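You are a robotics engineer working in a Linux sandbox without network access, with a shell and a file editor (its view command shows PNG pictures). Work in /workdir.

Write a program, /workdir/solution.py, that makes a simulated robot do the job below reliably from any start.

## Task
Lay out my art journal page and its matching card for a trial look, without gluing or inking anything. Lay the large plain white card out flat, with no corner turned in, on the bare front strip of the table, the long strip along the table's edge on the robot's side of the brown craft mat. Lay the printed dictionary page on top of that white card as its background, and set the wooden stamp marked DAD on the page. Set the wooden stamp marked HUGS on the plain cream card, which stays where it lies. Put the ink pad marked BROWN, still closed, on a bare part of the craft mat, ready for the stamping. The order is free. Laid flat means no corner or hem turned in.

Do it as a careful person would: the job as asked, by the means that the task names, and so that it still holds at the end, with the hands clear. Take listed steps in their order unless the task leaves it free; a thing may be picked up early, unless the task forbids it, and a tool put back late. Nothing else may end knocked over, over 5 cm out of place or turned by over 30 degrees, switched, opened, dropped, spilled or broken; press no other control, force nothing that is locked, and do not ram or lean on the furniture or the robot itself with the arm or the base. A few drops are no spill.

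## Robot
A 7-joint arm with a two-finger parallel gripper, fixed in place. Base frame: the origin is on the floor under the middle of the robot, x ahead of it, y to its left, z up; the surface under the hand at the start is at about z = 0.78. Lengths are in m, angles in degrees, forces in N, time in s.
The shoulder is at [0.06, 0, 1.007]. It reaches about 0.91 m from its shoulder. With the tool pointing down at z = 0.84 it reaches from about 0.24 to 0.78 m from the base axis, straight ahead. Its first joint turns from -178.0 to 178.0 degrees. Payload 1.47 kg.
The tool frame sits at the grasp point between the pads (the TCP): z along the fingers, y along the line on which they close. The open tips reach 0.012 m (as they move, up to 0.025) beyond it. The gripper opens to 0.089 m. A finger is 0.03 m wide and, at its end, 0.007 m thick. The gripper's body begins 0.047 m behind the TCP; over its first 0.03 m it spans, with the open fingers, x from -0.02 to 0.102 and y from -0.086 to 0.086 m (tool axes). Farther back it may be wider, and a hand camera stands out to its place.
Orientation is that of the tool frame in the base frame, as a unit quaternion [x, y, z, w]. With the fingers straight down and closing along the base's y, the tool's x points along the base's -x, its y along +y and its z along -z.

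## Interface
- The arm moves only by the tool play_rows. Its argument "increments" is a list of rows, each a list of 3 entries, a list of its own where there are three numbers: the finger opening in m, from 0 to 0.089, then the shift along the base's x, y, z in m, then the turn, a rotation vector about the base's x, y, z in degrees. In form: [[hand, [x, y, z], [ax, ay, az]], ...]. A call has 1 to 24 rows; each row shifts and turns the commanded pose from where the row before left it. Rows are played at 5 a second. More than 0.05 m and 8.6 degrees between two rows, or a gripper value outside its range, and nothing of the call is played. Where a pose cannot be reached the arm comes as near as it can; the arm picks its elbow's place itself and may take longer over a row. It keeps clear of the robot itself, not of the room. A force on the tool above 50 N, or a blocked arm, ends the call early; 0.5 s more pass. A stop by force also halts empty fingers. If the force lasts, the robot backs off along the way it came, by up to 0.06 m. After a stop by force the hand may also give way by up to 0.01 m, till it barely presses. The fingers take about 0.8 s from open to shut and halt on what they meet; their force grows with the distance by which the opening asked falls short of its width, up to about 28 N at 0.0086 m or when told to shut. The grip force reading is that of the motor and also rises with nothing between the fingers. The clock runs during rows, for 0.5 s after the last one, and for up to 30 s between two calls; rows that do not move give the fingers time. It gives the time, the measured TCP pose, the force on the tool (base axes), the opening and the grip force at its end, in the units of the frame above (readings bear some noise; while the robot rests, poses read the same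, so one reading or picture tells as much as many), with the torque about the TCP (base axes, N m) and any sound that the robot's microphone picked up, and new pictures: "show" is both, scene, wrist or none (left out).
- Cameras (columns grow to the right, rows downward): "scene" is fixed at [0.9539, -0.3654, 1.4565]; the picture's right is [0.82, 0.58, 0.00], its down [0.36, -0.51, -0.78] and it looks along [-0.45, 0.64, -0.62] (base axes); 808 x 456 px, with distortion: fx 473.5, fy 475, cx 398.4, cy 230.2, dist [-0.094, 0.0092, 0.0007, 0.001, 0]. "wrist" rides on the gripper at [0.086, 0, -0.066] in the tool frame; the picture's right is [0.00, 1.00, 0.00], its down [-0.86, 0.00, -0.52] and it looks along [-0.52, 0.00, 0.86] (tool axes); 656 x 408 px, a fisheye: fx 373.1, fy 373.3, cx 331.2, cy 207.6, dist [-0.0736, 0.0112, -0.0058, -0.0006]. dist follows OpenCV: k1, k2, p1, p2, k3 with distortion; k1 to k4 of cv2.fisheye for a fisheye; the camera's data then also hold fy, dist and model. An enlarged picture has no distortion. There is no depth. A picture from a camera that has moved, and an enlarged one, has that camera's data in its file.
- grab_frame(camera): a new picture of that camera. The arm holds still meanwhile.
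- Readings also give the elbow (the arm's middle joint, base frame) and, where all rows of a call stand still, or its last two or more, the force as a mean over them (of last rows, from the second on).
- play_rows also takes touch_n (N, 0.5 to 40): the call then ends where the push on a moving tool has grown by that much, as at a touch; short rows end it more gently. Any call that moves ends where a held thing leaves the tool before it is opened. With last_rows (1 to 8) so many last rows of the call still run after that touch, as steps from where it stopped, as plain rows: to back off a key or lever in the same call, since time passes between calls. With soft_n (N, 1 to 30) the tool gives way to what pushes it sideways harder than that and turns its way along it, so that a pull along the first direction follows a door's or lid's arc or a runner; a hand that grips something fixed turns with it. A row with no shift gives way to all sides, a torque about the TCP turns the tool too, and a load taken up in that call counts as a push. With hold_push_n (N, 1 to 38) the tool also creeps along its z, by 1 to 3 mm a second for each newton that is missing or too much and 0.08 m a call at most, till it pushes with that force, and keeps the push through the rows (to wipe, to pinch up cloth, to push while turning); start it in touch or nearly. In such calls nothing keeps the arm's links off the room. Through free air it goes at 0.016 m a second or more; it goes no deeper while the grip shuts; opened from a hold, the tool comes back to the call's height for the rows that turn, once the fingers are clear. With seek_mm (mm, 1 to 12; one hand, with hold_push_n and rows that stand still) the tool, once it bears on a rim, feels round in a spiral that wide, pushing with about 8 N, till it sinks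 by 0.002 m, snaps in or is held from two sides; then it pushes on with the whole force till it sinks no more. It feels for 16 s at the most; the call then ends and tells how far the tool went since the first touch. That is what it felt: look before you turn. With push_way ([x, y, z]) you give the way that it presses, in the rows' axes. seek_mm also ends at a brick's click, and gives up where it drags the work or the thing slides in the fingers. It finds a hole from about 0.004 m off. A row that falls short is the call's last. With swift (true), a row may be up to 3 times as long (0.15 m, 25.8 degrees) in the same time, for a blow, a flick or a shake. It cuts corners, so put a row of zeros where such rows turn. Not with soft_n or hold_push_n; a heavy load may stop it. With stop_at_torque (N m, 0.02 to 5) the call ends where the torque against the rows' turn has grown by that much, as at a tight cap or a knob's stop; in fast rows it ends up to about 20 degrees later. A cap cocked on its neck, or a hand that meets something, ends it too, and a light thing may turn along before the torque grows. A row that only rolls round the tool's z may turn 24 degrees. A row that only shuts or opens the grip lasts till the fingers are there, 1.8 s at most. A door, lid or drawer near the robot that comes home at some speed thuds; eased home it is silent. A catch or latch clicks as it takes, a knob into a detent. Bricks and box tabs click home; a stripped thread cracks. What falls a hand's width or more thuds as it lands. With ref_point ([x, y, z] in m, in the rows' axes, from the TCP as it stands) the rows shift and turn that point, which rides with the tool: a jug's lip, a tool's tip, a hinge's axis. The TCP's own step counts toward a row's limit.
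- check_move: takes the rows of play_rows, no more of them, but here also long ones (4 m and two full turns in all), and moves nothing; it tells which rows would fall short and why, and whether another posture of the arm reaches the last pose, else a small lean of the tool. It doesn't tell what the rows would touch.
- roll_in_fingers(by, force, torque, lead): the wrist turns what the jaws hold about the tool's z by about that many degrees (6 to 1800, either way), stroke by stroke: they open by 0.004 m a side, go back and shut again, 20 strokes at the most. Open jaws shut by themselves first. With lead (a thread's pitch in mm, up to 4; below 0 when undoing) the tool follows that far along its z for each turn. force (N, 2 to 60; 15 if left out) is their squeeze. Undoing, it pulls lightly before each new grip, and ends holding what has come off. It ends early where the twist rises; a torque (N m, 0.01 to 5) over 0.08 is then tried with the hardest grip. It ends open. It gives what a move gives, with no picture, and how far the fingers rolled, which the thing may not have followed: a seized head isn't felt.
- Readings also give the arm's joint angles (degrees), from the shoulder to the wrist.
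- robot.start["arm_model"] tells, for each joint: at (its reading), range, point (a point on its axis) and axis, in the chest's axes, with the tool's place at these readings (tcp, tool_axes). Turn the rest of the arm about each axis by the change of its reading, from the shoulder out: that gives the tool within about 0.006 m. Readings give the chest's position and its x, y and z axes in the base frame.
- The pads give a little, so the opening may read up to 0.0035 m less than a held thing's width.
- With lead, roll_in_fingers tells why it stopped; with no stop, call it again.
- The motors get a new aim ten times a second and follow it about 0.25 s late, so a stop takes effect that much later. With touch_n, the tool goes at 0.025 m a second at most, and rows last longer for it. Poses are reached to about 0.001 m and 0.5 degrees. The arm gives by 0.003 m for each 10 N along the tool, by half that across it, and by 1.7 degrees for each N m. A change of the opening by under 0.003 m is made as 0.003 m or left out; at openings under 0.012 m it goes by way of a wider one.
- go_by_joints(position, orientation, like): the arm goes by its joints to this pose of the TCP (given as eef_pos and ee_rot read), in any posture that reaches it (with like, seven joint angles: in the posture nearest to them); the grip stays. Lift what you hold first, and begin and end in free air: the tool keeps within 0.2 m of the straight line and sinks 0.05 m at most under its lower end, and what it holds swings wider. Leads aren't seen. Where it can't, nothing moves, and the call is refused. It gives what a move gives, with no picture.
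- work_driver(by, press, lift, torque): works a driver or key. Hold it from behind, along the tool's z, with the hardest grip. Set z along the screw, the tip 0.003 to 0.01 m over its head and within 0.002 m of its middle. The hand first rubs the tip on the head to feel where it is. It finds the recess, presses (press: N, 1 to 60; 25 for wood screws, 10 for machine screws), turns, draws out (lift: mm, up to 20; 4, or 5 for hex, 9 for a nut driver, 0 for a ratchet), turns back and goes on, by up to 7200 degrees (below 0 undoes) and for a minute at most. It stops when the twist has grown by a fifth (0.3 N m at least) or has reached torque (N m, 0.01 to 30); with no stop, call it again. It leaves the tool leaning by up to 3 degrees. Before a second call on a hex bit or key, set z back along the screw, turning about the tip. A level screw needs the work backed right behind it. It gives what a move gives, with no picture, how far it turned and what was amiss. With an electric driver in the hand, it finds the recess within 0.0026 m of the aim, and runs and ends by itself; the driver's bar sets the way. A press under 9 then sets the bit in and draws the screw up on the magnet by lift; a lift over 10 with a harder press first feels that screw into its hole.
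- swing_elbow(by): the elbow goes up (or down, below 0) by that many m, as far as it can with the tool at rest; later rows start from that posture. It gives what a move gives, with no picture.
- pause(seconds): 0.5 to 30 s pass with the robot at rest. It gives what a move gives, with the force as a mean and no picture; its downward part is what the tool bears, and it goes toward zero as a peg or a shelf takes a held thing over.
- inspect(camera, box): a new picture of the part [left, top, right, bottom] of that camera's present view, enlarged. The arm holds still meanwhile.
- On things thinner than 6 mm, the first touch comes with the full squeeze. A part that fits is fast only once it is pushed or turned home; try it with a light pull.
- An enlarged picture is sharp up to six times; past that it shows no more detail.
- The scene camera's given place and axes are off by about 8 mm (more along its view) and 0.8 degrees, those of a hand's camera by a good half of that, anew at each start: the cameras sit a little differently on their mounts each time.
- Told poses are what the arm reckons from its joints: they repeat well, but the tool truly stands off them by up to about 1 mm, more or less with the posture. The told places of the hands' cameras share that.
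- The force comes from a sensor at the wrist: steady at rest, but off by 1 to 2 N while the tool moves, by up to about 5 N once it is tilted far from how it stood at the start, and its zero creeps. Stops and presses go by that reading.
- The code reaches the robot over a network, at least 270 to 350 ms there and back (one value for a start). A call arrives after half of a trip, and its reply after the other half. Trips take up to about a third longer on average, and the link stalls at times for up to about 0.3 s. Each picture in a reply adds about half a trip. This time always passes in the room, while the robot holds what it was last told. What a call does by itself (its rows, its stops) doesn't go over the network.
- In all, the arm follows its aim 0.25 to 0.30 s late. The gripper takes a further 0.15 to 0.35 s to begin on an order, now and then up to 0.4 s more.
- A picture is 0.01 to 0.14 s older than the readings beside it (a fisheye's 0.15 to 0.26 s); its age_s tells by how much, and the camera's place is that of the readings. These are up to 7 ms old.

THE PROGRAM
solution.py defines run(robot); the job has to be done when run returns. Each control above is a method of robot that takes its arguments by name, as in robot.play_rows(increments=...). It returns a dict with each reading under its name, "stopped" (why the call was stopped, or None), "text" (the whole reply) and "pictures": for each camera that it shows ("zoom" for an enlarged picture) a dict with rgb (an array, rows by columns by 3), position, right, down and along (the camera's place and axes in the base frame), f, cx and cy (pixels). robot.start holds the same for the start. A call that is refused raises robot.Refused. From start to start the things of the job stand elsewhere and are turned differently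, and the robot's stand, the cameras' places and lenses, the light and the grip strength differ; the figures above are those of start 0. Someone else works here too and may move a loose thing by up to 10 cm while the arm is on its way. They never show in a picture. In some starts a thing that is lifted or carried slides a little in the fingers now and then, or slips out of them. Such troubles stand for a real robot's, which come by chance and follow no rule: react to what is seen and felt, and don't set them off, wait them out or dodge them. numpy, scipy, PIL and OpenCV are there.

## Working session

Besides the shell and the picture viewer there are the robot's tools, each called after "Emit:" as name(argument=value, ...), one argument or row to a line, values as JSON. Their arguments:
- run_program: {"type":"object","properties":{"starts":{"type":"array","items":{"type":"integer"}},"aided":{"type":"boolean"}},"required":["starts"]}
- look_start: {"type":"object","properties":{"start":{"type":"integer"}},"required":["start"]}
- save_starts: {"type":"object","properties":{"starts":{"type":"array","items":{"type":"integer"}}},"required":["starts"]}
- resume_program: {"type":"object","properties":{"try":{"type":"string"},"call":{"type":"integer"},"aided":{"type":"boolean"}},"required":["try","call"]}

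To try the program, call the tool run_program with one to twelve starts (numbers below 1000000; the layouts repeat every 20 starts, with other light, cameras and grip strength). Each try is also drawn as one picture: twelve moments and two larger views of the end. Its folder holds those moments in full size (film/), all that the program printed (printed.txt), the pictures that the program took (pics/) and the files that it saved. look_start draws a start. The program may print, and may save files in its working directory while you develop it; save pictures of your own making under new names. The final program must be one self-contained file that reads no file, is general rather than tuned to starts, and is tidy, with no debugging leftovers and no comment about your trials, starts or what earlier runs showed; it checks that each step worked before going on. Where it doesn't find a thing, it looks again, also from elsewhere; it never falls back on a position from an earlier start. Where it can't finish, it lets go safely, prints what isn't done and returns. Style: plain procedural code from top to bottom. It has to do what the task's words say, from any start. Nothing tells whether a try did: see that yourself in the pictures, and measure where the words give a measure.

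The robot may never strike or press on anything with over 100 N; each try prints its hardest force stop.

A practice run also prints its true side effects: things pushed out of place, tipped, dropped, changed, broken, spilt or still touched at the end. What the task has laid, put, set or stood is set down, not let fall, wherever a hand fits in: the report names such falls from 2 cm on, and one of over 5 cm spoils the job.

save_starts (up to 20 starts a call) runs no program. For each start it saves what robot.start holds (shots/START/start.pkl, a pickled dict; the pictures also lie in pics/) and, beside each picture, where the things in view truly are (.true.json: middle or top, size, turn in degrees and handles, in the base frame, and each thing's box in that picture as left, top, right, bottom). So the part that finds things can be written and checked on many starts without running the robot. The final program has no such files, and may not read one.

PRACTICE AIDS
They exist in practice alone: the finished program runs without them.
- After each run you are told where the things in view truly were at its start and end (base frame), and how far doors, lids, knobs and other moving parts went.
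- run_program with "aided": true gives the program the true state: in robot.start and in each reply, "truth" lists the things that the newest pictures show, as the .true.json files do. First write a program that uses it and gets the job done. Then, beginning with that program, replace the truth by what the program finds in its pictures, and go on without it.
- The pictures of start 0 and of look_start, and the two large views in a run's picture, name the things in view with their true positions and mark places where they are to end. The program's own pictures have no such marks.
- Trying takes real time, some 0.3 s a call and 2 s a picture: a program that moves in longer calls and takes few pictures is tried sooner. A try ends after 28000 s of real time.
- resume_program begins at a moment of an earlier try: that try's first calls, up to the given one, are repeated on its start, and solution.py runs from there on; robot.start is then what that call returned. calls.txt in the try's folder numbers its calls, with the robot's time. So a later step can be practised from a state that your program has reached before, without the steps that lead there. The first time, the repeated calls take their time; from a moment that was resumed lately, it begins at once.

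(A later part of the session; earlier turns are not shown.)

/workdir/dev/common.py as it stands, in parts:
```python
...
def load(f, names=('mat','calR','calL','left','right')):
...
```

```bash
cd /workdir && cat src/d_move.py src/e_carry.py
```

```text
# ---------------------------------------------------------------- moving the arm
# A pose is (TCP position, yaw, tilt): the camera's side of the hand faces the yaw,
# and the fingers lean toward that side by the tilt.

def tool_turn(yaw, tilt):
    ahead = np.append(heading(yaw), 0.0)
    cos, sin = heading(tilt)
    x, z = ahead * cos + UP * sin, ahead * sin - UP * cos
    return Rotation.from_matrix(np.column_stack([x, np.cross(z, x), z]))


def azimuth(position):
    return bearing(position[:2] - SHOULDER[:2])


def raised(pose, by):
    return pose[0] + by * UP, pose[1], pose[2]


def wrist_place(pose):
    """How far the wrist is from the shoulder, and from the upright axis through the shoulder."""
    z = tool_turn(*pose[1:]).apply(UP)
    arm = pose[0] - 0.247 * z - SHOULDER
    along = arm @ z
    return np.hypot(along, np.linalg.norm(arm - along * z) - 0.076), np.linalg.norm(arm[:2])


def reachable(pose):
    """Whether the wrist is neither too far from the shoulder, nor too near, nor wound up."""
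    span, radius = wrist_place(pose)
    return 0.19 < span < LONGEST_SPAN and radius > 0.22 and abs(wrap(pose[1] - azimuth(pose[0]))) < 125


def drawn_in(pose):
    """The pose, taken toward the shoulder as far as the arm's length asks."""
    for _ in range(4):
        excess = max(0.0, wrist_place(pose)[0] - LONGEST_SPAN)
        pose = pose[0] - excess * np.append(heading(azimuth(pose[0])), 0.0), pose[1], pose[2]
    return pose


def tool_now(job):
    return np.array(job.reading["eef_pos"]), Rotation.from_quat(job.reading["ee_rot"]), job.reading["opening"]


def pose_now(job):
    position, turn, _ = tool_now(job)
    x = turn.apply([1.0, 0.0, 0.0])
    return position, bearing(x), float(np.degrees(np.arcsin(x[2])))


def play(job, rows, **options):
    """Plays rows; gives the reason if they were cut short."""
    for first in range(0, len(rows), 24):
        job.reading = job.robot.play_rows(increments=rows[first:first + 24], **options)
        if job.reading["stopped"]:
            return job.reading["stopped"]
    return None


def rows_through(job, poses):
    rows = []
    position, turn, _ = tool_now(job)
    for pose in map(drawn_in, poses):
        after = tool_turn(*pose[1:])
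        rows.append([job.hand, (pose[0] - position).tolist(),
                     (after * turn.inv()).as_rotvec(degrees=True).tolist()])
        position, turn = pose[0], after
    return rows


def between(start, end, step, arc=False):
    """Evenly spaced poses after start up to end, on a line or on an arc around the shoulder."""
    turns = [wrap(pose[1] - azimuth(pose[0])) for pose in (start, end)]
    radii = [np.linalg.norm(pose[0][:2] - SHOULDER[:2]) for pose in (start, end)]
    swing = wrap(azimuth(end[0]) - azimuth(start[0]))
    spin = swing + turns[1] - turns[0]
    length = np.linalg.norm(end[0] - start[0])
    if arc:
        length = np.linalg.norm([np.radians(swing) * max(radii), radii[1] - radii[0], end[0][2] - start[0][2]])
    count = int(max(1, np.ceil(length / step), np.ceil(np.hypot(spin, end[2] - start[2]) / min(7.0, 250 * step))))
    poses = []
    for share in np.arange(1, count + 1) / count:
        position = start[0] + share * (end[0] - start[0])
        if arc:
            position[:2] = SHOULDER[:2] + np.interp(share, [0, 1], radii) * heading(azimuth(start[0]) + share * swing)
        poses.append((position, start[1] + share * spin, start[2] + share * (end[2] - start[2])))
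    return poses


def move(job, pose, step=0.045, **options):
    return play(job, rows_through(job, between(pose_now(job), pose, step)), **options)


def hold_still(job, rows, hand=None, **options):
    job.hand = job.hand if hand is None else float(hand)
    return play(job, [[job.hand, [0.0, 0.0, 0.0], [0.0, 0.0, 0.0]]] * rows, **options)


def go_by_joints(job, pose):
    """Goes to a high pose in the posture that has the elbow in line with the hand."""
    position, yaw, tilt = pose
    posture = [azimuth(position), 0.0, 0.0, 100.0, 0.0, 60.0, -wrap(yaw - azimuth(position))]
    job.reading = job.robot.go_by_joints(position=position.tolist(), like=posture,
                                         orientation=tool_turn(yaw, tilt).as_quat().tolist())


def right_elbow(job):
    """Brings the elbow back on top if it has swung out, so that the joints keep their room."""
    try:
        if abs(job.reading["joint angles"][2]) > 30:
            job.reading = job.robot.swing_elbow(by=0.3)
        if abs(job.reading["joint angles"][2]) > 30:
            go_by_joints(job, pose_now(job))
    except job.robot.Refused:
        pass


def travel(job, pose, hand=OPEN):
    """Takes the empty hand to a pose: up to a safe height, across, and straight down."""
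    job.hand = hand
    start, stop = pose_now(job), None
    if np.linalg.norm(start[0][:2] - pose[0][:2]) > 0.04 or abs(wrap(start[1] - pose[1])) > 15:
        up, over = (raised(end, max(0.0, TABLE_Z + SAFE_HEIGHT - end[0][2])) for end in (start, pose))
        stop = play(job, rows_through(job, between(start, up, 0.035) + between(up, over, 0.04, arc=True)))
        right_elbow(job)
    stop = stop or move(job, pose, step=0.035)
    if stop or np.linalg.norm(pose_now(job)[0] - pose[0]) > 0.02:
        raise Failed(f"the hand did not get to its place ({stop})")


def rise(job, by):
    move(job, raised(pose_now(job), by), step=0.02)


def feel_down(job, lowest, force):
    """Lowers the hand slowly until it touches; False if it gets to the lowest height first."""
    for _ in range(3):
        position = pose_now(job)[0]
        count = int(np.ceil((position[2] - lowest) / 0.0012))
        if count < 1:
            break
        if play(job, [[job.hand, [0.0, 0.0, -0.0012], [0.0, 0.0, 0.0]]] * count, touch_n=force):
            return True
    return False


# ---------------------------------------------------------------- looking

def snapshot(job):
    return make_view(job.robot.grab_frame(camera="wrist")["pictures"]["wrist"], tool_now(job), job.mount)


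def close_up(job, view, xy, radius):
    """An enlarged picture of a place in the hand camera's present view."""
    point = at_height(xy, 0.02)
    half = radius * view["f"] / np.linalg.norm(point - view["position"])
    limit = np.array(view["rgb"].shape[1::-1])
    middle = np.clip(project(view, point)[0], 10, limit - 10)
    box = np.concatenate([np.maximum(middle - half, 0), np.minimum(middle + half, limit)])
    picture = job.robot.inspect(camera="wrist", box=box.astype(int).tolist())["pictures"]["zoom"]
    return make_view(picture, tool_now(job), job.mount)


def viewing_pose(xy, height, yaw=None):
    """A pose that has the camera about over a place, and that place clear of the fingers."""
    outward = azimuth(xy)
    options = []
    for facing in ([outward] if yaw is None else [yaw, yaw + wrap(outward - yaw) / 2, outward]):
        options += [(facing, tilt) for tilt in (22, 28, 15, 35, 8, 42, 0, -10)]
    for facing, tilt in options:
        camera = at_height(xy + height * np.tan(np.radians(22 - tilt)) * heading(facing), height)
        pose = (camera - tool_turn(facing, tilt).apply(CAMERA_ON_TOOL), facing, tilt)
        if reachable(pose):
            return pose
    raise Failed("a place is out of the camera's reach")


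def look_at(job, xy, height, yaw=None):
    travel(job, viewing_pose(xy, height, yaw))
    return snapshot(job)


def find_workplace(job):
    """Brings the hand over the craft mat, with the camera's side away from the robot."""
    start = job.robot.start["pictures"]
    views = [make_view(start["scene"]), make_view(start["wrist"], tool_now(job))]
    room = (np.array([0.4, 0.0]), 0.0, (1.4, 2.2))
    for spare in (0.0, 45.0, -45.0, 90.0, -90.0):
        score, mat = find_mat(views, room, 0.01)
        aim, yaw = from_box(mat, [0.0, -0.04]), mat[1] + 90
        if score < 0.3 or np.linalg.norm(aim - SHOULDER[:2]) > 0.9:
            aim, yaw = SHOULDER[:2] + 0.55 * heading(spare), spare
        go_by_joints(job, viewing_pose(aim, SURVEY_HEIGHT, yaw))
        view = snapshot(job)
        score, job.mat = find_mat([view], (aim, yaw, (0.9, 0.9)), 0.005)
        if score > 0.4:
            return view
        views = [make_view(job.robot.grab_frame(camera="scene")["pictures"]["scene"]), view]
    raise Failed("the craft mat was not found")


def spot_things(job, view, names, middle, reach):
    """Notes where the named things are, if they show in this view; gives those that do."""
    spotted = []
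    for name in names:
        for score, box in match_label(view, name, middle, reach, 0.002, np.arange(0, 360, 8), 3):
            if score > 0.6 and right_colour(view, name, box):
                box = read_label(close_up(job, view, box[0], 0.075), name, box[0], 0.012)
                if box is not None:
                    job.things[name] = box
                    spotted.append(name)
                    break
    return spotted


def survey(job):
    """Looks over the table: calibrates the camera, finds the edge and the things, maps the rest."""
    views = [find_workplace(job)]
    for place, height, turn in SURVEY:
        aim = from_box(job.mat, place)
        views.append(look_at(job, aim, height, job.mat[1] + 90 + turn))
        spot_things(job, views[-1], [name for name in THINGS if name not in job.things], aim, 0.3)
    job.mount, job.mat, fitting = calibrate(views, job.mat)
    if fitting < 200:
        raise Failed("the mat's edges do not fit the pictures")
    views = [make_view(view["picture"], view["tool"], job.mount) for view in views]
    job.edge = find_table_edge(views, job.mat)
    if job.edge is None:
        raise Failed("the table's front edge was not found")
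    job.clutter = [(view, clutter_picture(view, job.mat, job.edge, job.things)) for view in views]


def locate(job, name):
    """Finds a thing anew: where it was last, from several sides, then all over the table."""
    last = job.things.pop(name, None)
    looks = []
    if last is not None:
        looks = [(last[0], height, azimuth(last[0]) + turn) for height, turn in ((0.34, 0), (0.4, 60), (0.4, -60))]
    for across in (-0.3, -0.05):
        looks += [(from_box(job.mat, [along, across]), 0.4, None) for along in (-0.4, -0.13, 0.13, 0.4)]
    for aim, height, yaw in looks:
        if spot_things(job, look_at(job, aim, height, yaw), [name], aim, 0.2):
            return job.things[name]
    raise Failed(f"{name} was not found")


# ---------------------------------------------------------------- lifting and carrying

def grip_pose(name, xy, yaw, tilt, width):
    """The pose in which the shut fingers hold a thing low down by its sides, just clear of the table."""
    clearance = 0.004 if name == "BROWN" else 0.006
    cos, sin = heading(tilt)
    pads = at_height(xy, clearance + 0.015 * sin + 0.008 * cos)
    return pads - (tip_length(width) - 0.008) * tool_turn(yaw, tilt).apply(UP), yaw, tilt


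def crowding(job, name, pose, opening):
    """How much the fingers and the hand would have to do with other things in a pose."""
    def block(*spans):
        points = np.stack(np.meshgrid(*[np.arange(a, b + 1e-6, 0.01) for a, b in spans]), axis=-1).reshape(-1, 3)
        return pose[0] + tool_turn(*pose[1:]).apply(np.vstack([points, points * [1, -1, 1]]))

    fingers = block((-0.02, 0.02), (opening / 2, opening / 2 + 0.02), (-0.02, 0.02))
    hand = block((-0.04, 0.12), (0.005, 0.095), (-0.05, -0.04))
    touched = cluttered(job, fingers).mean() + 2 * cluttered(job, hand).mean()
    for other, box in job.things.items():
        if other != name:
            touched += np.mean(gap(box, fingers[:, :2]) < 0.002)
    return float(touched)


def plan_grip(job, name, target):
    """The pose to take a thing in, the pose to set it down in, and its width between the fingers."""
    box = job.things[name]
    best = (np.inf, None)
    for quarter in range(4):
        width = box[2][1 - quarter % 2]
        if width > OPEN - 0.015:
            continue
        for tilt in (0, 10, 18, 25, 31, 37, 43):
            take = grip_pose(name, box[0], box[1] + 90 * quarter, tilt, width)
            if not (reachable(take) and reachable(raised(take, HOVER))):
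                continue
            wound = wrap(take[1] - azimuth(take[0]))
            cost = 20 * crowding(job, name, take, OPEN) + 0.02 * tilt + 0.4 * (quarter % 2) + 0.003 * abs(wound)
            for turn in range(-90, 91, 15):
                leave = grip_pose(name, target, azimuth(target) + turn, tilt, width)
                total = cost + 0.003 * abs(turn - wound)
                if total < best[0] and reachable(leave) and reachable(raised(leave, HOVER)):
                    total += 20 * crowding(job, name, leave, width + 0.02)
                    best = min(best, (total, (take, leave, width)), key=lambda item: item[0])
    if best[1] is None:
        raise Failed(f"{name} is out of reach")
    return best[1]


def plan_way(job, name, start, end):
    """Poses to carry a thing along, over bare table if it can be, in case it slips."""
    radius = np.hypot(*THINGS[name][0]) / 2 + 0.015
    around = grid((np.zeros(2), 0.0, (2 * radius, 2 * radius)), 0.008).reshape(-1, 2)
    around = around[np.linalg.norm(around, axis=1) < radius]
    sideways = heading(bearing(end[0] - start[0]) + 90)
    best = (np.inf, None)
    for aside in (0.0, -0.05, 0.05, -0.1, 0.1, -0.15, 0.15, -0.2, 0.2):
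        for share in (0.5, 0.3, 0.7):
            position = start[0] + share * (end[0] - start[0]) + np.append(aside * sideways, 0.0)
            turns = [wrap(pose[1] - azimuth(pose[0])) for pose in (start, end)]
            via = (position, azimuth(position) + np.interp(share, [0, 1], turns), start[2])
            poses = [raised(pose, LIFT) for pose in between(start, via, 0.02) + between(via, end, 0.02)]
            places = np.array([pose[0][:2] for pose in poses])
            below = places[:, None] + around
            over = cluttered(job, at_height(below, 0.005))
            for other, box in job.things.items():
                if other != name:
                    over |= gap(box, below) < 0
            brink = into_box(job.mat, places)[:, 1] < 0.05 - job.edge
            cost = len(poses) + 8 * over.any(axis=1).sum() + 3 * brink.sum()
            if cost < best[0]:
                cost += 100 * sum(not reachable(pose) for pose in poses)
                cost += 100 * sum(crowding(job, name, raised(pose, -0.02), 0.04) for pose in poses[::3])
                best = min(best, (cost, poses), key=lambda item: item[0])
    return best[1]


def holding(job, width):
    return -0.006 < job.reading["opening"] - width < 0.006


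def take_hold(job, name, target):
    """Grips a thing, looking twice on the way down; gives the pose to leave it in and its width, or None."""
    take, leave, width = plan_grip(job, name, target)
    travel(job, raised(take, HOVER))
    for reach in (0.012, 0.004):
        box = confirm_label(snapshot(job), name, job.things[name], reach)
        if box is None:
            return None
        take = grip_pose(name, box[0], take[1] + wrap(box[1] - job.things[name][1]), take[2], width)
        job.things[name] = box
        move(job, raised(take, 0.04), step=0.008)
    if not move(job, take, step=0.004, touch_n=7.0):
        hold_still(job, 2, hand=width - 0.012)
        hold_still(job, 2)
        if holding(job, width):
            job.held = name
            return leave, width
        hold_still(job, 2, hand=OPEN)
    rise(job, HOVER)
    return None


def set_down(job):
    """Lowers what is held until it stands, wherever it sits in the fingers, lets go and lifts the hand clear."""
    position, yaw, tilt = pose_now(job)
    width = job.reading["opening"]
    standing = grip_pose(job.held, position[:2], yaw, tilt, width)[0][2]
    near = (np.append(position[:2], standing + 0.02), yaw, tilt)
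    if position[2] < near[0][2] + 0.002 or not move(job, near, step=0.003, touch_n=4.0):
        feel_down(job, standing - 0.004, 2.5)
    hold_still(job, 2, hand=min(OPEN, width + 0.012))
    hold_still(job, 2, hand=min(OPEN, width + 0.03))
    job.held = None
    rise(job, HOVER)


def carry(job, name, target, is_done):
    """Takes a thing to a target, and takes it again until a picture shows it where it should be."""
    if name not in job.things:
        locate(job, name)
    for _ in range(10):
        if is_done(job.things[name]):
            return
        held = take_hold(job, name, target)
        if held is None:
            locate(job, name)
            continue
        leave, width = held
        start, box = pose_now(job), job.things[name]
        play(job, rows_through(job, between(start, raised(start, LIFT), 0.008) + plan_way(job, name, start, leave)))
        position, yaw, _ = pose_now(job)
        job.things[name] = carried(box, start[0][:2], (position - start[0])[:2], yaw - start[1])
        if holding(job, width):
            set_down(job)
        else:
            job.held = None
            rise(job, HOVER)
        hold_still(job, 2, hand=OPEN)
        job.things[name] = confirm_label(snapshot(job), name, job.things[name], 0.012) or locate(job, name)
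    if not is_done(job.things[name]):
        raise Failed(f"{name} could not be set in its place")


def roomy_spots(job, name, area, room):
    """Places in an area, in easy reach, with so much room around them."""
    places = grid(area, 0.02).reshape(-1, 2)
    places = places[[reachable((at_height(xy, 0.03), azimuth(xy), 10.0)) for xy in places]]
    around = grid((np.zeros(2), 0.0, (2 * room, 2 * room)), 0.01).reshape(-1, 2)
    good = ~cluttered(job, at_height(places[:, None] + around, 0.005)).any(axis=1)
    for other, box in job.things.items():
        if other != name:
            good &= gap(box, places) > room
    return places[good]


def clear_lane(job, lane):
    """Sets aside whichever of the stamps and the pad lies in the lane that the sheets need."""
    def is_clear(box):
        return gap(lane, outline(box, 0.005)[0]).min() > 0.012

    for name in list(job.things):
        if not is_clear(job.things[name]):
            radius = np.hypot(*THINGS[name][0]) / 2
            depth = job.edge - MAT_SIZE[1] / 2
            strip = (from_box(job.mat, [0.0, depth / 2 - job.edge]), job.mat[1], (1.1, depth - 0.12))
            places = roomy_spots(job, name, strip, radius + 0.04)
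            places = places[gap(lane, places) > radius + 0.04]
            if not len(places):
                raise Failed(f"there is no room to set {name} aside")
            nearest = np.argmin(np.linalg.norm(places - job.things[name][0], axis=1))
            carry(job, name, places[nearest], is_clear)
```

```bash
cd /workdir && cat src/f_sheets.py; cat dev/trace.py; cat dev/odd.sh dev/tr.sh dev/ed.py
```

```text
# ---------------------------------------------------------------- sliding the sheets
# Paper holds on paper better than on the table: a press where two sheets lie on each
# other slides both, and a press where the page hangs over the card slides the page alone.

def pressing_poses(way, height, opening):
    """Poses in which the fingertips' lowest corners meet a surface on both sides of each (place, yaw)."""
    for tilt in (12, 17, 22, 28):
        poses = [(at_height(xy, height) - tool_turn(yaw, tilt).apply([-0.015, 0.0, tip_length(opening)]), yaw, tilt)
                 for xy, yaw in way]
        if all(reachable(pose) for pose in poses):
            return poses
    raise Failed("a place to press is out of reach")


def sheets_unmoved(job, view):
    """Whether the edges of the page and the card that are in sight lie where they were found."""
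    for sheet, other in ((job.page, job.card), (job.card, job.page)):
        points, normals = outline(sheet, 0.005)
        seen = sample(view, points[:, None] + [[-0.008], [0.008]] * normals[:, None])[1].all(axis=1)
        expected = np.sum(seen & (gap(other, points) > 0.01))
        found = edge_points(view, sheet, whiteness, 0.006, 0.05)
        if expected > 15 and np.sum((gap(other, found) > 0.006) & (np.abs(gap(sheet, found)) < 0.005)) < 0.6 * expected:
            return False
    return True


def slide(job, way, opening, force):
    """Presses the fingertips down at the first (place, yaw) of a way and slides them along it.

    Gives False, and presses nothing, if the sheets have been moved since they were found.
    """
    poses = pressing_poses(way, 0.001, opening)
    travel(job, raised(poses[0], HOVER), hand=opening)
    move(job, raised(poses[0], 0.04), step=0.008)
    if not sheets_unmoved(job, snapshot(job)):
        return False
    move(job, raised(poses[0], 0.006), step=0.012)
    push = dict(hold_push_n=force, push_way=[0.0, 0.0, -1.0])
    feel_down(job, poses[0][0][2] - 0.004, 1.5)
    hold_still(job, 4, **push)
    rows = []
    for start, end in zip(poses, poses[1:]):
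        steps = [start] + between(start, end, 0.008)
        rows += [[job.hand, (b[0] - a[0]).tolist(), [0.0, 0.0, wrap(b[1] - a[1])]] for a, b in zip(steps, steps[1:])]
    stop = play(job, rows, **push)
    move(job, raised(pose_now(job), 0.04), step=0.008)
    if stop:
        raise Failed(f"a slide was cut short ({stop})")
    return True


def look_at_sheets(job):
    """Finds the page and the white card; a card that doesn't show lies under the page."""
    aim = job.mat[0] if job.page is None else (job.page[0] + job.card[0]) / 2
    for height, turn in ((0.37, 0), (0.42, 35), (0.42, -35)):
        view = look_at(job, aim, height, job.mat[1] + 90 + turn)
        page = find_page(view, (aim, job.mat[1], (0.56, 0.48)))
        if page is None:
            continue
        level = paper_level(view, page)
        area = (page[0], job.mat[1], (0.56, 0.48))
        others = [] if job.cream is None else [job.cream]
        card = find_card(view, area, CARD_SIZE, [page] + others, level)
        if card is None and job.page is not None and uncovered(job.card, job.page) < 0.02:
            card = carried(job.card, job.page[0], page[0] - job.page[0], wrap(page[1] - job.page[1], 180))
            if uncovered(card, page) > 0.003:
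                card = (page[0], page[1], CARD_SIZE)
        if card is not None and job.cream is None:
            job.cream = find_card(view, area, CREAM_SIZE, [page, card], level)
        if card is not None and job.cream is not None:
            job.page, job.card = page, card
            return view
        aim = page[0]
    raise Failed("the page and the cards were not all found")


def uncovered(card, page):
    """How far the card sticks out from under the page."""
    return float(gap(page, corners(card)).max())


def strip_depth(job):
    """The middle of the front strip, across the mat's frame."""
    return -(job.edge + MAT_SIZE[1] / 2) / 2


def on_strip(job):
    across = into_box(job.mat, corners(job.card))[:, 1]
    return across.min() > 0.04 - job.edge and across.max() < -MAT_SIZE[1] / 2 - 0.05


def lane_for_sheets(job):
    """The part of the table that the sheets and the fingers still have to pass over."""
    swept = (job.goal, job.mat[1], (np.hypot(*PAGE_SIZE),) * 2)
    local = into_box(job.mat, np.vstack([corners(job.page), corners(job.card), corners(swept)]))
    low, high = local.min(axis=0) - 0.01, local.max(axis=0) + 0.01
    return from_box(job.mat, (low + high) / 2), job.mat[1], high - low


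def slide_pair_forward(job):
    """Pins both sheets where they overlap, off the cream card, and slides them to the strip."""
    places = grid(job.page, 0.003).reshape(-1, 2)
    room = np.min([-gap(job.page, places), -gap(job.card, places), gap(job.cream, places) - 0.005], axis=0)
    if room.max() < 0.006:
        raise Failed("the page does not overlap the white card")
    off_middle = np.linalg.norm(places - (job.page[0] + job.card[0]) / 2, axis=1)
    pin = places[np.argmax(np.minimum(room, 0.025) - 0.1 * off_middle)]
    front = into_box(job.mat, np.vstack([corners(job.page), corners(job.card)]))[:, 1].min()
    shift = (0.06 - job.edge - front) * box_axes(job.mat)[1]
    yaw = job.mat[1] + 90
    if slide(job, [(pin, yaw), (pin + shift, yaw)], 0.004, 4.0):
        job.page, job.card = (carried(box, pin, shift, 0.0) for box in (job.page, job.card))


def slide_page_over_card(job):
    """Presses the page's overhanging edge, squares the page with the card and pushes it home."""
    page, card = job.page, job.card
    turn = wrap(card[1] - page[1], 180)
    sides = [(heading(page[1] + angle), size / 2) for angle, size in
             ((90, PAGE_SIZE[1]), (-90, PAGE_SIZE[1]), (0, PAGE_SIZE[0]), (180, PAGE_SIZE[0]))]
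    outward, half = max(sides, key=lambda side: gap(card, page[0] + side[0] * side[1]))
    pin = page[0] + outward * (half - 0.0075)
    yaw = bearing(-outward)
    if abs(wrap(yaw - azimuth(pin))) > 120:
        yaw += 180
    outward = heading(bearing(outward) + turn)
    home = card[0] + outward * (half - 0.003)
    way = [(pin, yaw), (home + outward * max(0.4 * (pin - home) @ outward, 0.004), yaw + turn), (home, yaw + turn)]
    if slide(job, way, 0.06, 3.0):
        job.page = carried(page, pin, home - pin, turn)


def slide_stack_to_strip(job):
    """Turns page and card together so that they lie along the middle of the strip."""
    pin = job.card[0]
    turn = wrap(job.mat[1] - job.card[1], 180)
    yaw = azimuth(pin) - turn / 2
    if slide(job, [(pin, yaw), (job.goal, yaw), (job.goal, yaw + turn)], 0.07, 5.0):
        job.page, job.card = (carried(box, pin, job.goal - pin, turn) for box in (job.page, job.card))


def lay_sheets(job):
    """Works on the sheets, looking after each slide, until the page covers the card on the strip."""
    pushes = 0
    for _ in range(10):
        view = look_at_sheets(job)
        covered = uncovered(job.card, job.page) < (0.013 if pushes < 2 else 0.02)
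        if covered and on_strip(job):
            return
        if job.goal is None:
            job.goal = from_box(job.mat, [into_box(job.mat, (job.page[0] + job.card[0]) / 2)[0], strip_depth(job)])
        if np.linalg.norm(job.card[0] - job.goal) > 0.15:
            view = look_at(job, job.goal, 0.42, job.mat[1] + 90)
        spot_things(job, view, THINGS, job.goal, 0.22)
        before = dict(job.things)
        clear_lane(job, lane_for_sheets(job))
        if any(job.things.get(name) is not box for name, box in before.items()):
            continue
        if gap(job.cream, outline(job.page, 0.01)[0]).min() < 0.01 or gap(job.mat, job.card[0]) < 0:
            slide_pair_forward(job)
        elif not covered:
            slide_page_over_card(job)
            pushes += 1
        else:
            slide_stack_to_strip(job)
    raise Failed("the sheets did not end up in their place")


# ---------------------------------------------------------------- the job

def within(box, outer, margin):
    return gap(outer, corners(box)).max() < -margin


def look_at_cream_card(job):
    """Finds the cream card, now that the page is off it."""
    aim = job.mat[0] if job.cream is None else job.cream[0]
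    for height, turn in ((0.34, 0), (0.4, 30), (0.4, -30)):
        view = look_at(job, aim, height, job.mat[1] + 90 + turn)
        rgb, seen = sample(view, grid((aim, job.mat[1], (0.3, 0.3)), 0.004))
        level = float(np.percentile(whiteness(rgb)[seen], 95))
        cream = find_card(view, (aim, job.mat[1], (0.44, 0.44)), CREAM_SIZE, [job.page, job.card], level)
        if cream is not None:
            job.cream = cream
            return view
    raise Failed("the cream card was not found")


def pad_is_placed(job, box):
    edge = outline(box, 0.005)[0]
    return within(box, job.mat, 0.035) and all(gap(sheet, edge).min() > 0.015
                                               for sheet in (job.cream, job.page, job.card))


def feel_lid(job):
    """Touches the pad's lid from above, which settles it if the grip has raised it, and checks its height."""
    middle = job.things["BROWN"][0]
    shut, = pressing_poses([(middle, azimuth(middle))], THINGS["BROWN"][1], 0.004)
    travel(job, raised(shut, 0.04), hand=0.004)
    move(job, raised(shut, 0.008), step=0.008)
    touched = feel_down(job, shut[0][2] - 0.004, 2.0)
    height = pose_now(job)[0][2] - shut[0][2]
    rise(job, 0.04)
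    if not touched or height > 0.004:
        raise Failed("the ink pad's lid was not felt where a shut lid would be")


def place_pad(job):
    places = roomy_spots(job, "BROWN", (job.mat[0], job.mat[1], np.array(MAT_SIZE) - 0.22), 0.08)
    if not len(places):
        raise Failed("there is no bare part of the mat in reach")
    room = np.min([gap(sheet, places) for sheet in (job.cream, job.page, job.card)], axis=0)
    nearness = np.linalg.norm(places - SHOULDER[:2], axis=1)
    target = places[np.argmax(np.minimum(room, 0.12) - 0.1 * nearness)]
    carry(job, "BROWN", target, lambda box: pad_is_placed(job, box))
    feel_lid(job)


def place_hugs(job):
    look_at_cream_card(job)
    carry(job, "HUGS", job.cream[0], lambda box: within(box, job.cream, 0.008))


def place_dad(job):
    carry(job, "DAD", (job.page[0] + job.card[0]) / 2, lambda box: within(box, job.page, 0.02))


def steps_left(job):
    """Looks at the whole layout anew and gives the steps whose results don't hold."""
    left = []
    view = look_at_cream_card(job)
    seen = spot_things(job, view, ["HUGS", "BROWN"], job.mat[0], 0.25)
    seen += spot_things(job, look_at_sheets(job), ["DAD"], job.page[0], 0.15)
    for name in THINGS:
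        if name not in seen:
            locate(job, name)
    if not (on_strip(job) and uncovered(job.card, job.page) < 0.02):
        return list(STEPS)
    if not pad_is_placed(job, job.things["BROWN"]):
        left.append(place_pad)
    if not within(job.things["HUGS"], job.cream, 0.004):
        left.append(place_hugs)
    if not within(job.things["DAD"], job.page, 0.015):
        left.append(place_dad)
    return left


STEPS = {
    lay_sheets: "the white card laid on the front strip with the dictionary page on it",
    place_pad: "the BROWN ink pad put on a bare part of the mat",
    place_hugs: "the HUGS stamp set on the cream card",
    place_dad: "the DAD stamp set on the page",
}


def let_go(job):
    """Sets down whatever is held and lifts the hand clear of the table."""
    try:
        if job.held is not None:
            set_down(job)
        height = pose_now(job)[0][2] - TABLE_Z
        if height < SAFE_HEIGHT:
            rise(job, SAFE_HEIGHT - height)
    except job.robot.Refused as reason:
        print(f"The hand could not be lifted clear: {reason}")


def attempt(job, step):
    """Does a step; gives (True, its result), or lets go and gives (False, None)."""
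    try:
        return True, step(job)
    except (Failed, job.robot.Refused) as reason:
        print(f"Trouble: {reason}")
        let_go(job)
        return False, None


def run(robot):
    job = SimpleNamespace(robot=robot, reading=robot.start, hand=OPEN, held=None, mount=np.zeros(6),
                          mat=None, edge=None, clutter=[], things={}, page=None, card=None, cream=None, goal=None)
    left = list(STEPS)
    if attempt(job, survey)[0] or attempt(job, survey)[0]:
        for _ in range(4):
            for step in list(left):
                if (step is lay_sheets or lay_sheets not in left) and attempt(job, step)[0]:
                    left.remove(step)
            if not left:
                checked, undone = attempt(job, steps_left)
                left = undone if checked else list(STEPS)
            if not left:
                break
    let_go(job)
    for step in left:
        print(f"Not done: {STEPS[step]}.")
    if not left:
        print("The trial layout is done.")


# ======== development trace (not part of the final program)
import pickle as _pk, time as _tm, traceback as _tb
_LOG = open('trace.txt', 'w'); _J = []; _VIEWS = []
def _f(x):
    try: return _g(x)
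    except Exception as e: return '?'
def _g(x):
    j = _J[0] if _J else None
    if isinstance(x, SimpleNamespace) or callable(x): return ''
    if isinstance(x, dict): return 'view'
    if isinstance(x, tuple) and len(x) == 3 and isinstance(x[0], np.ndarray) and x[0].shape in ((2,), (3,)) and np.isscalar(x[1]) and j is not None and j.mat is not None:
        uv = into_box(j.mat, x[0][:2])
        if len(x[0]) == 2: return 'B(%.4f %.4f a%.1f)' % (*uv, wrap(x[1]-j.mat[1]))
        return 'P(%.4f %.4f h%.4f y%.0f t%.0f)' % (*uv, x[0][2]-TABLE_Z, wrap(x[1]-j.mat[1]-90), x[2])
    if isinstance(x, np.ndarray) and x.shape == (2,) and j is not None and j.mat is not None: return '(%.4f %.4f)' % tuple(into_box(j.mat, x))
    if isinstance(x, np.ndarray): return str(np.round(x, 4).tolist()) if x.size < 10 else 'arr'
    if isinstance(x, (list, tuple)): return '[' + ' '.join(_f(k) for k in x) + ']' if len(x) < 7 else 'list%d' % len(x)
    if isinstance(x, float): return '%.4g' % x
    return str(x)[:110]
def _log(*a):
    print('%6.1f' % (_J[0].reading['time'] if _J else 0), *a, file=_LOG, flush=True)
def _wrap(name):
    fn = globals()[name]
    def w(*a, **k):
        if a and isinstance(a[0], SimpleNamespace) and not _J: _J.append(a[0])
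        q0 = a[0].reading['joint angles'] if name in ('right_elbow', 'go_by_joints') else None
        r = fn(*a, **k)
        if name == 'play':
            d = a[0].reading
            if r or k: _log('    play', len(a[1]), {x: y for x, y in k.items() if x != 'push_way'}, _f(pose_now(a[0])), 'F', d['ft_force'], 'T', d['torque'], 'o', d['opening'], (r or '')[:100])
        elif name in ('snapshot', 'close_up'):
            _VIEWS.append(dict(pic=r['picture'], tool=(r['tool'][0], r['tool'][1].as_quat(), r['tool'][2]), mount=a[0].mount, time=a[0].reading['time'], kind=name))
            _log('   ', name, len(_VIEWS)-1, _f(pose_now(a[0])), 'q', a[0].reading['joint angles'])
        elif q0:
            if abs(q0[2]) > 30: _log('   ', name, np.round(q0).astype(int), np.round(a[0].reading['joint angles']).astype(int))
        elif name == 'look_at_sheets':
            _log(name, 'page', _f(a[0].page), 'card', _f(a[0].card), 'cream', _f(a[0].cream), 'unc %.4f' % uncovered(a[0].card, a[0].page))
        else: _log(name, *[_f(x) for x in a], '->', _f(r), ('o %.4f' % a[0].reading['opening']) if name == 'take_hold' else '')
        return r
    globals()[name] = w
for _n in 'find_workplace go_by_joints right_elbow play snapshot close_up calibrate find_table_edge read_label confirm_label sheets_unmoved feel_lid locate plan_grip plan_way take_hold set_down carry slide look_at_sheets find_page find_card lane_for_sheets'.split(): _wrap(_n)
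_run = run
def run(robot):
    try: _run(robot)
    finally:
        j = _J[0]
        _pk.dump(dict(views=_VIEWS, mat=j.mat, mount=j.mount, things=j.things, page=j.page, card=j.card, cream=j.cream), open('views.pkl', 'wb'))
#!/bin/bash
for d in /workdir/runs/$1_start*; do echo "== $(basename $d)"; grep -E "left the tool|take_hold.*-> None|confirm_label.*-> None|sheets_unmoved.*False|find_page.*None|locate|look_at_sheets|stopped" $d/trace.txt | grep -v -E "touch_n': (1.5|2.5|2.0)" | sed -e 's/stopped in row/row/; s/: the force on the tool changed.*/ touch/; s/ cream B([^)]*)//; s/F \[.*\] o/o/' | cut -c1-${2:-130}; done
#!/bin/bash
grep -v -E "close_up|read_label|find_page|find_card|plan_way|lane_for" /workdir/runs/$1/trace.txt | sed -e 's/stopped in row/row/; s/: the force on the tool changed.*/ touch/' | cut -c1-${2:-170}
def sub(f,a,b):
    s=open(f).read(); assert s.count(a)>=1,(f,a); open(f,'w').write(s.replace(a,b))
def rep(f,start,end,new):
    s=open(f).read(); i=s.index(start); j=s.index(end,i); open(f,'w').write(s[:i]+new+s[j:])
```

```bash
cd /workdir && grep -E "right_elbow|go_by_joints" runs/010_start*/trace.txt | cut -c1-170; ls runs/010_start102; cat runs/010_start102/printed.txt | head -40; dev/tr.sh 010_start102 | awk '$1>184 && $1<250'
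```

```text
runs/010_start102/trace.txt:   3.8     go_by_joints [  69  -34  -31  124  -17   86 -136] [47  8  0 86 -1 63  2]
runs/010_start104/trace.txt:  21.7     go_by_joints [ 35  10  31  95 -27  82 107] [ 58   9   6  95 -23  81 104]
runs/010_start104/trace.txt:  21.7     right_elbow [ 35  10  31  95 -27  82 107] [ 58   9   6  95 -23  81 104]
runs/010_start104/trace.txt:  36.0     go_by_joints [100   7 -48 102  28  69 -81] [ 60   5  -4 102  23  67 -77]
runs/010_start104/trace.txt:  36.0     right_elbow [100   7 -48 102  28  69 -81] [ 60   5  -4 102  23  67 -77]
runs/010_start104/trace.txt:  93.8     go_by_joints [  79  -18  -38  130    1   66 -100] [  30  -14    6  129   14   68 -112]
runs/010_start104/trace.txt:  93.8     right_elbow [ 88 -21 -46 130  -3  67 -96] [  30  -14    6  129   14   68 -112]
runs/010_start104/trace.txt: 115.4     right_elbow [ 24 -60  37 144  32  68   0] [ 56 -47  17 146   4  60  24]
runs/010_start104/trace.txt: 251.9     go_by_joints [ 50   4  35 111  -3  66 -67] [ 79   4   5 110   0  66 -69]
runs/010_start104/trace.txt: 251.9     right_elbow [ 50   4  35 111  -3  66 -67] [ 79   4   5 110   0  66 -69]
runs/010_start107/trace.txt:   4.1     go_by_joints [  74  -49  -46  127  -33   92 -141] [15 -2 -6 99 -4 61 11]
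runs/010_start107/trace.txt:  23.6     go_by_joints [-20   4  35 103 -25  78 101] [  6   3   9 103 -23  77 100]
runs/010_start107/trace.txt:  23.6     right_elbow [-20   4  35 102 -25  78 101] [  6   3   9 103 -23  77 100]
runs/010_start107/trace.txt:  37.4     go_by_joints [ 60   0 -55 107  23  68 -83] [ 60   0 -55 107  23  68 -83]
runs/010_start107/trace.txt:  37.4     right_elbow [ 60   0 -55 107  23  68 -83] [ 60   0 -55 107  23  68 -83]
runs/010_start107/trace.txt:  61.5     right_elbow [ 28  33 -31  78  18  62  -4] [ 18  30 -18  78   9  60   0]
runs/010_start107/trace.txt:  95.0     go_by_joints [  26  -19  -37  130    0   69 -107] [ -20  -15    4  130   13   71 -118]
runs/010_start107/trace.txt:  95.0     right_elbow [ 59 -38 -62 129 -22  74 -87] [ -20  -15    4  130   13   71 -118]
runs/010_start107/trace.txt: 116.3     right_elbow [-28 -52  34 138  28  74  -7] [  1 -42  15 140   7  67  12]
runs/010_start107/trace.txt: 260.6     go_by_joints [ 31   7  34 108  -4  66 -17] [ 56   6   8 108  -1  66 -20]
runs/010_start107/trace.txt: 260.6     right_elbow [ 31   6  34 108  -4  66 -17] [ 56   6   8 108  -1  66 -20]
runs/010_start109/trace.txt:  89.5     go_by_joints [ 77  19 -32  89  11  53  -2] [49 17  1 88 -3 53  6]
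runs/010_start109/trace.txt:  89.5     right_elbow [ 77  19 -32  88  11  53  -2] [49 17  1 88 -3 53  6]
runs/010_start109/trace.txt: 132.3     go_by_joints [  67   -3  -35  118   10   70 -113] [  31   -3    0  118   12   70 -115]
runs/010_start109/trace.txt: 132.3     right_elbow [  67   -3  -35  118   10   70 -114] [  31   -3    0  118   12   70 -115]
runs/010_start109/trace.txt: 152.8     right_elbow [ 24 -48  31 142  24  59  -3] [ 51 -40  11 144   2  55  15]
runs/010_start109/trace.txt: 191.5     right_elbow [ 55 -18 -42 128 -13  66 -10] [ 35 -14 -23 129  -6  64 -15]
runs/010_start110/trace.txt:  22.4     go_by_joints [ 25   6  36 100 -26  79 101] [ 65   5  -7 100 -22  77  98]
runs/010_start110/trace.txt:  22.4     right_elbow [ 25   6  36 100 -26  79 101] [ 65   5  -7 100 -22  77  98]
runs/010_start110/trace.txt:  38.2     go_by_joints [ 162   -8 -108  105   14   67  -76] [ 53   2  -3 105  22  68 -82]
runs/010_start110/trace.txt:  38.2     right_elbow [155 -14 -97 105   7  66 -71] [ 53   2  -3 105  22  68 -82]
runs/010_start110/trace.txt:  46.0     go_by_joints [ 59 -14  35 108  -5  66  35] [ 92 -11   6 107 -13  66  41]
runs/010_start110/trace.txt:  46.0     right_elbow [ 59 -14  35 108  -5  66  35] [ 92 -11   6 107 -13  66  41]
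runs/010_start110/trace.txt: 141.4     go_by_joints [  72  -16  -39  128    2   68 -108] [  26  -12    4  127   12   70 -118]
runs/010_start110/trace.txt: 141.4     right_elbow [101 -29 -62 127 -15  70 -94] [  26  -12    4  127   12   70 -118]
runs/010_start110/trace.txt: 162.8     right_elbow [ 19 -64  32 148  32  70 -10] [ 61 -51   6 149  -3  61  21]
runs/010_start110/trace.txt: 204.2     right_elbow [ 31  24 -36  88  14  73 -25] [ 14  20 -14  89   5  72 -19]
runs/010_start111/trace.txt:  87.3     go_by_joints [  98   -7  -64  118    5   68 -110] [  31   -3    0  118   12   70 -115]
runs/010_start111/trace.txt:  87.3     right_elbow [  98   -7  -64  118    5   69 -110] [  31   -3    0  118   12   70 -115]
runs/010_start111/trace.txt: 108.5     right_elbow [ 24 -48  31 143  24  60  -4] [ 47 -42  14 144   5  55  12]
runs/010_start113/trace.txt: 132.2     go_by_joints [ 100   -6  -67  117    7   69 -111] [  35   -2   -4  117   12   70 -115]
runs/010_start113/trace.txt: 132.2     right_elbow [ 100   -6  -67  117    7   69 -111] [  35   -2   -4  117   12   70 -115]
runs/010_start114/trace.txt:   4.1     go_by_joints [  82  -46  -52  126  -35   88 -138] [ 52  -3  -4 100  -2  61   4]
runs/010_start114/trace.txt:  84.1     right_elbow [  79  -14  -52  124    0   70 -114] [  47   -9  -22  124    8   71 -120]
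runs/010_start114/trace.txt: 187.8     go_by_joints [ 21  17  31  99 -12  54   8] [49 15 -1 99  0 54  0]
runs/010_start114/trace.txt: 187.8     right_elbow [ 21  17  31  99 -12  54   8] [49 15 -1 99  0 54  0]
runs/010_start115/trace.txt:  23.1     go_by_joints [ 11   4  43 103 -26  75  96] [ 55   3  -3 103 -23  74  94]
runs/010_start115/trace.txt:  23.1     right_elbow [ 11   4  43 103 -26  75  96] [ 55   3  -3 103 -23  74  94]
runs/010_start115/trace.txt:  39.8     go_by_joints [147 -13 -96 105   9  68 -78] [ 30   2  14 104  22  71 -88]
runs/010_start115/trace.txt:  39.8     right_elbow [146 -19 -92 105   3  68 -74] [ 30   2  14 104  22  71 -88]
runs/010_start115/trace.txt:  46.3     right_elbow [ 35 -30  45 115  14  66  16] [ 60 -22  28 115   0  65  27]
runs/010_start115/trace.txt: 147.9     go_by_joints [  64  -11  -38  124    5   70 -117] [  22   -8    1  123   12   72 -123]
runs/010_start115/trace.txt: 147.9     right_elbow [  64  -11  -38  124    5   70 -118] [  22   -8    1  123   12   72 -123]
runs/010_start115/trace.txt: 268.4     go_by_joints [ 4 17 34 96 -7 48 -7] [ 32  15   1  96   6  48 -15]
runs/010_start115/trace.txt: 268.4     right_elbow [ 4 17 34 96 -8 48 -6] [ 32  15   1  96   6  48 -15]
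runs/010_start117/trace.txt:  83.0     go_by_joints [  88   -4  -55  117    9   69 -113] [  30   -2    1  117   12   70 -115]
runs/010_start117/trace.txt:  83.0     right_elbow [  88   -4  -56  117    9   69 -113] [  30   -2    1  117   12   70 -115]
runs/010_start117/trace.txt: 103.9     right_elbow [ 23 -48  32 143  25  59  -4] [ 47 -41  14 144   5  55  12]
runs/010_start117/trace.txt: 145.7     go_by_joints [ 26  16 -42  99  11  69  11] [-11  12  -1 100   0  69  18]
runs/010_start117/trace.txt: 145.7     right_elbow [ 26  16 -42  99  11  70  11] [-11  12  -1 100   0  69  18]
runs/010_start117/trace.txt: 198.0     right_elbow [-26  53  35  51  10  80 -88] [-24  52  29  50  15  80 -90]
runs/010_start118/trace.txt:  82.2     right_elbow [104 -32 -64 127 -18  72 -90] [  57  -14  -25  128    6   69 -110]
runs/010_start119/trace.txt:   4.0     go_by_joints [  87  -34  -56  107  -27   93 -146] [60 11 -8 83 -2 64  8]
runs/010_start119/trace.txt:  84.5     go_by_joints [  99   -7  -65  118    6   69 -110] [  38   -3   -6  118   12   70 -115]
runs/010_start119/trace.txt:  84.5     right_elbow [  99   -7  -65  118    5   69 -110] [  38   -3   -6  118   12   70 -115]
runs/010_start119/trace.txt: 157.8     go_by_joints [ 27   9 -37 106   6  67 -52] [ -8   8   0 106   0  67 -48]
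runs/010_start119/trace.txt: 157.8     right_elbow [ 27  10 -37 106   6  67 -52] [ -8   8   0 106   0  67 -48]
calls.txt
film
film.png
pics
printed.txt
solution.py
trace.txt
views.pkl
The trial layout is done.
 184.7     snapshot 28 P(0.0237 -0.3870 h0.2772 y-0 t22) q [52.8, -50.8, -6.2, 149.4, -6.8, 59.1, 5.3]
 184.7 look_at_sheets page B(0.0264 -0.3309 a0.5) card B(0.0263 -0.3264 a0.5) cream B(0.1413 0.0206 a117.3) unc 0.0010
 184.7 plan_grip  BROWN (-0.0100 -0.0700) -> [P(0.3907 -0.2940 h0.0227 y-55 t0) P(-0.0100 -0.0700 h0.0227 y-12 t0) 0.068] 
 191.6     snapshot 29 P(0.3907 -0.2938 h0.0886 y-55 t0) q [26.5, 24.4, -26.3, 104.5, 13.0, 54.0, 4.6]
 191.6 confirm_label view BROWN B(0.3907 -0.2940 a35.0) 0.012 -> B(0.3885 -0.2979 a35.0) 
 193.9     snapshot 30 P(0.3877 -0.2985 h0.0619 y-55 t0) q [26.1, 25.8, -25.5, 107.2, 14.0, 50.1, 3.8]
 193.9 confirm_label view BROWN B(0.3885 -0.2979 a35.0) 0.004 -> B(0.3885 -0.2979 a35.0) 
 198.7     play 11 {'touch_n': 7.0} P(0.3884 -0.2977 h0.0229 y-55 t-0) F [0.1, -0.3, -0.2] T [0.05, 0.02, -0.01] o 0.0888 
 201.9 take_hold  BROWN (-0.0100 -0.0700) -> [P(-0.0100 -0.0700 h0.0227 y-12 t0) 0.068] o 0.0681
 204.6     play 30 {} P(0.3323 -0.2657 h0.0633 y-48 t-0) F [0.2, 0.4, -0.5] T [-0.05, 0.03, -0.01] o 0.0561 row 10: the held thing left the tool; the commanded pose is no
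 208.3     snapshot 31 P(0.3325 -0.2659 h0.1280 y-48 t-0) q [30.6, 18.3, -23.2, 105.2, 8.3, 58.4, 7.6]
 208.3 confirm_label view BROWN B(0.3325 -0.2661 a41.5) 0.012 -> B(0.3339 -0.2591 a39.0) 
 208.3 plan_grip  BROWN (-0.0100 -0.0700) -> [P(0.3339 -0.2591 h0.0227 y-51 t0) P(-0.0100 -0.0700 h0.0227 y-12 t0) 0.068] 
 210.4     snapshot 32 P(0.3344 -0.2591 h0.0876 y-51 t-0) q [30.0, 22.4, -22.2, 106.5, 10.6, 53.1, 8.9]
 210.4 confirm_label view BROWN B(0.3339 -0.2591 a39.0) 0.012 -> B(0.3327 -0.2600 a39.0) 
 212.8     snapshot 33 P(0.3325 -0.2605 h0.0630 y-51 t-0) q [29.6, 24.2, -21.5, 108.2, 11.6, 49.7, 8.3]
 212.8 confirm_label view BROWN B(0.3327 -0.2600 a39.0) 0.004 -> B(0.3331 -0.2597 a39.0) 
 217.3     play 10 {'touch_n': 7.0} P(0.3337 -0.2598 h0.0223 y-51 t-0) F [0.2, -0.2, -0.4] T [0.02, 0.04, -0.01] o 0.0888 
 220.5 take_hold  BROWN (-0.0100 -0.0700) -> [P(-0.0100 -0.0700 h0.0227 y-12 t0) 0.068] o 0.0681
 229.8     play 7 {'touch_n': 4.0} P(-0.0113 -0.0700 h0.0420 y-12 t0) F [-0.1, -0.2, -1.0] T [0.02, -0.01, -0.01] o 0.0681 
 234.2     play 20 {'touch_n': 2.5} P(-0.0110 -0.0704 h0.0239 y-12 t-0) F [0.1, -0.3, -0.1] T [-0.02, 0.04, -0.01] o 0.0681 row 17 touch
 239.4 set_down  -> None 
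 240.7     snapshot 34 P(-0.0113 -0.0707 h0.0888 y-12 t0) q [51.4, 38.2, -4.8, 79.5, 3.1, 62.1, 13.3]
 240.7 confirm_label view BROWN B(-0.0117 -0.0713 a77.8) 0.012 -> B(-0.0099 -0.0696 a78.0) 
 240.7 carry  BROWN (-0.0100 -0.0700)  -> None 
 247.5     play 11 {'touch_n': 2.0} P(-0.0106 -0.0596 h0.0484 y3 t12) F [-0.2, 0.1, -0.5] T [0.0, -0.04, -0.02] o 0.0 row 8 touch
 249.0 feel_lid  -> None 
```

```bash
cd /workdir && python3 - <<'E'
import json,glob
for s in (0,7):
    f=sorted(glob.glob(f'shots/{s}/**/*scene*.true.json',recursive=True)) or sorted(glob.glob(f'shots/{s}/*.true.json'))
    print(f)
    d=json.load(open(f[0]))
    for t in (d if isinstance(d,list) else d.get('things',d)):
        print(str(t)[:230])
E
```

```text
['shots/0/pics/000_scene.true.json']
{'name': 'white journal card', 'centre': [0.545, 0.559, 0.781], 'corners': [[0.573, 0.679, 0.781], [0.423, 0.541, 0.781], [0.518, 0.438, 0.781], [0.667, 0.576, 0.781]], 'top_z': 0.781, 'own_corners': [[0.423, 0.541, 0.781], [0.518
{'name': 'table front strip', 'top': [0.361, 0.29, 0.78], 'size': [1.68, 0.22], 'yaw': -45.0}
{'name': 'dictionary page', 'centre': [0.64, 0.502, 0.781], 'corners': [[0.761, 0.536, 0.783], [0.639, 0.629, 0.781], [0.518, 0.469, 0.781], [0.641, 0.375, 0.783]], 'top_z': 0.783, 'own_corners': [[0.518, 0.469, 0.781], [0.641, 0.
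{'name': 'rubber stamp', 'centre': [0.304, 0.487, 0.793], 'size': [0.06, 0.035, 0.026], 'yaw': 47.0, 'tilt': 0, 'foot_top_z': [0.78, 0.805], 'box': [363, 169, 388, 185]}
{'name': 'rubber stamp', 'centre': [0.8, 0.036, 0.793], 'size': [0.06, 0.035, 0.026], 'yaw': 18.0, 'tilt': 0, 'foot_top_z': [0.78, 0.805], 'box': [436, 378, 478, 413]}
{'name': 'cream card panel', 'centre': [0.694, 0.468, 0.781], 'corners': [[0.771, 0.528, 0.781], [0.665, 0.562, 0.781], [0.616, 0.407, 0.781], [0.722, 0.374, 0.781]], 'top_z': 0.781, 'own_corners': [[0.616, 0.407, 0.781], [0.722, 
{'name': 'ink pad', 'centre': [0.56, 0.098, 0.788], 'size': [0.095, 0.068, 0.017], 'yaw': -27.0, 'tilt': 0, 'foot_top_z': [0.78, 0.797], 'box': [336, 300, 389, 336]}
{'name': 'craft mat', 'top': [0.58, 0.552, 0.78], 'size': [0.42, 0.34], 'yaw': -45.0}
{'name': 'brown ink pad lid', 'centre': [0.56, 0.098, 0.798], 'handles': [[0.545, 0.068, 0.797]], 'moves': 'turns', 'axis': [-0.89, 0.46, 0.0], 'pivot': [0.576, 0.129, 0.792], 'now': -0.0, 'shut_open': [0.0, 105.0], 'box': [335, 2
['shots/7/pics/000_scene.true.json']
{'name': 'white journal card', 'centre': [0.681, 0.109, 0.781], 'corners': [[0.785, 0.174, 0.781], [0.582, 0.183, 0.781], [0.576, 0.044, 0.781], [0.779, 0.035, 0.781]], 'top_z': 0.781, 'own_corners': [[0.582, 0.183, 0.781], [0.576
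{'name': 'table front strip', 'top': [0.36, 0.05, 0.78], 'size': [1.68, 0.22], 'yaw': -90.0}
{'name': 'dictionary page', 'centre': [0.707, 0.002, 0.781], 'corners': [[0.817, -0.06, 0.783], [0.797, 0.092, 0.781], [0.597, 0.065, 0.781], [0.618, -0.089, 0.783]], 'top_z': 0.783, 'own_corners': [[0.597, 0.065, 0.781], [0.618, 
{'name': 'rubber stamp', 'centre': [0.281, 0.453, 0.793], 'size': [0.06, 0.035, 0.026], 'yaw': 84.0, 'tilt': 0, 'foot_top_z': [0.78, 0.805], 'box': [529, 358, 566, 397]}
{'name': 'rubber stamp', 'centre': [0.614, -0.378, 0.793], 'size': [0.06, 0.035, 0.026], 'yaw': -172.0, 'tilt': 0, 'foot_top_z': [0.78, 0.805], 'box': [159, 191, 191, 219]}
{'name': 'cream card panel', 'centre': [0.721, -0.06, 0.781], 'corners': [[0.819, -0.072, 0.781], [0.768, 0.026, 0.781], [0.624, -0.048, 0.781], [0.675, -0.147, 0.781]], 'top_z': 0.781, 'own_corners': [[0.624, -0.048, 0.781], [0.6
{'name': 'ink pad', 'centre': [0.382, -0.367, 0.788], 'size': [0.095, 0.068, 0.017], 'yaw': 95.0, 'tilt': 0, 'foot_top_z': [0.78, 0.797], 'box': [240, 158, 285, 180]}
{'name': 'craft mat', 'top': [0.7, 0.08, 0.78], 'size': [0.42, 0.34], 'yaw': -90.0}
{'name': 'brown ink pad lid', 'centre': [0.382, -0.367, 0.798], 'handles': [[0.415, -0.364, 0.797]], 'moves': 'turns', 'axis': [0.08, -1.0, 0.0], 'pivot': [0.347, -0.37, 0.792], 'now': -0.0, 'shut_open': [0.0, 105.0], 'box': [239,
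{'name': 'marker', 'centre': [0.663, -0.171, 0.787], 'size': [0.015, 0.014, 0.142], 'yaw': -73.0, 'tilt': 90, 'foot_top_z': [0.78, 0.794], 'box': [184, 251, 225, 293]}
{'name': 'screw handle', 'centre': [0.705, -0.656, 1.001], 'handles': [[0.705, -0.716, 1.045]], 'moves': 'turns', 'axis': [0.0, 0.0, -1.0], 'pivot': [0.705, -0.64, 0.78], 'now': 0.0, 'shut_open': [0.0, 360.0], 'box': [30, 55, 79, 
```

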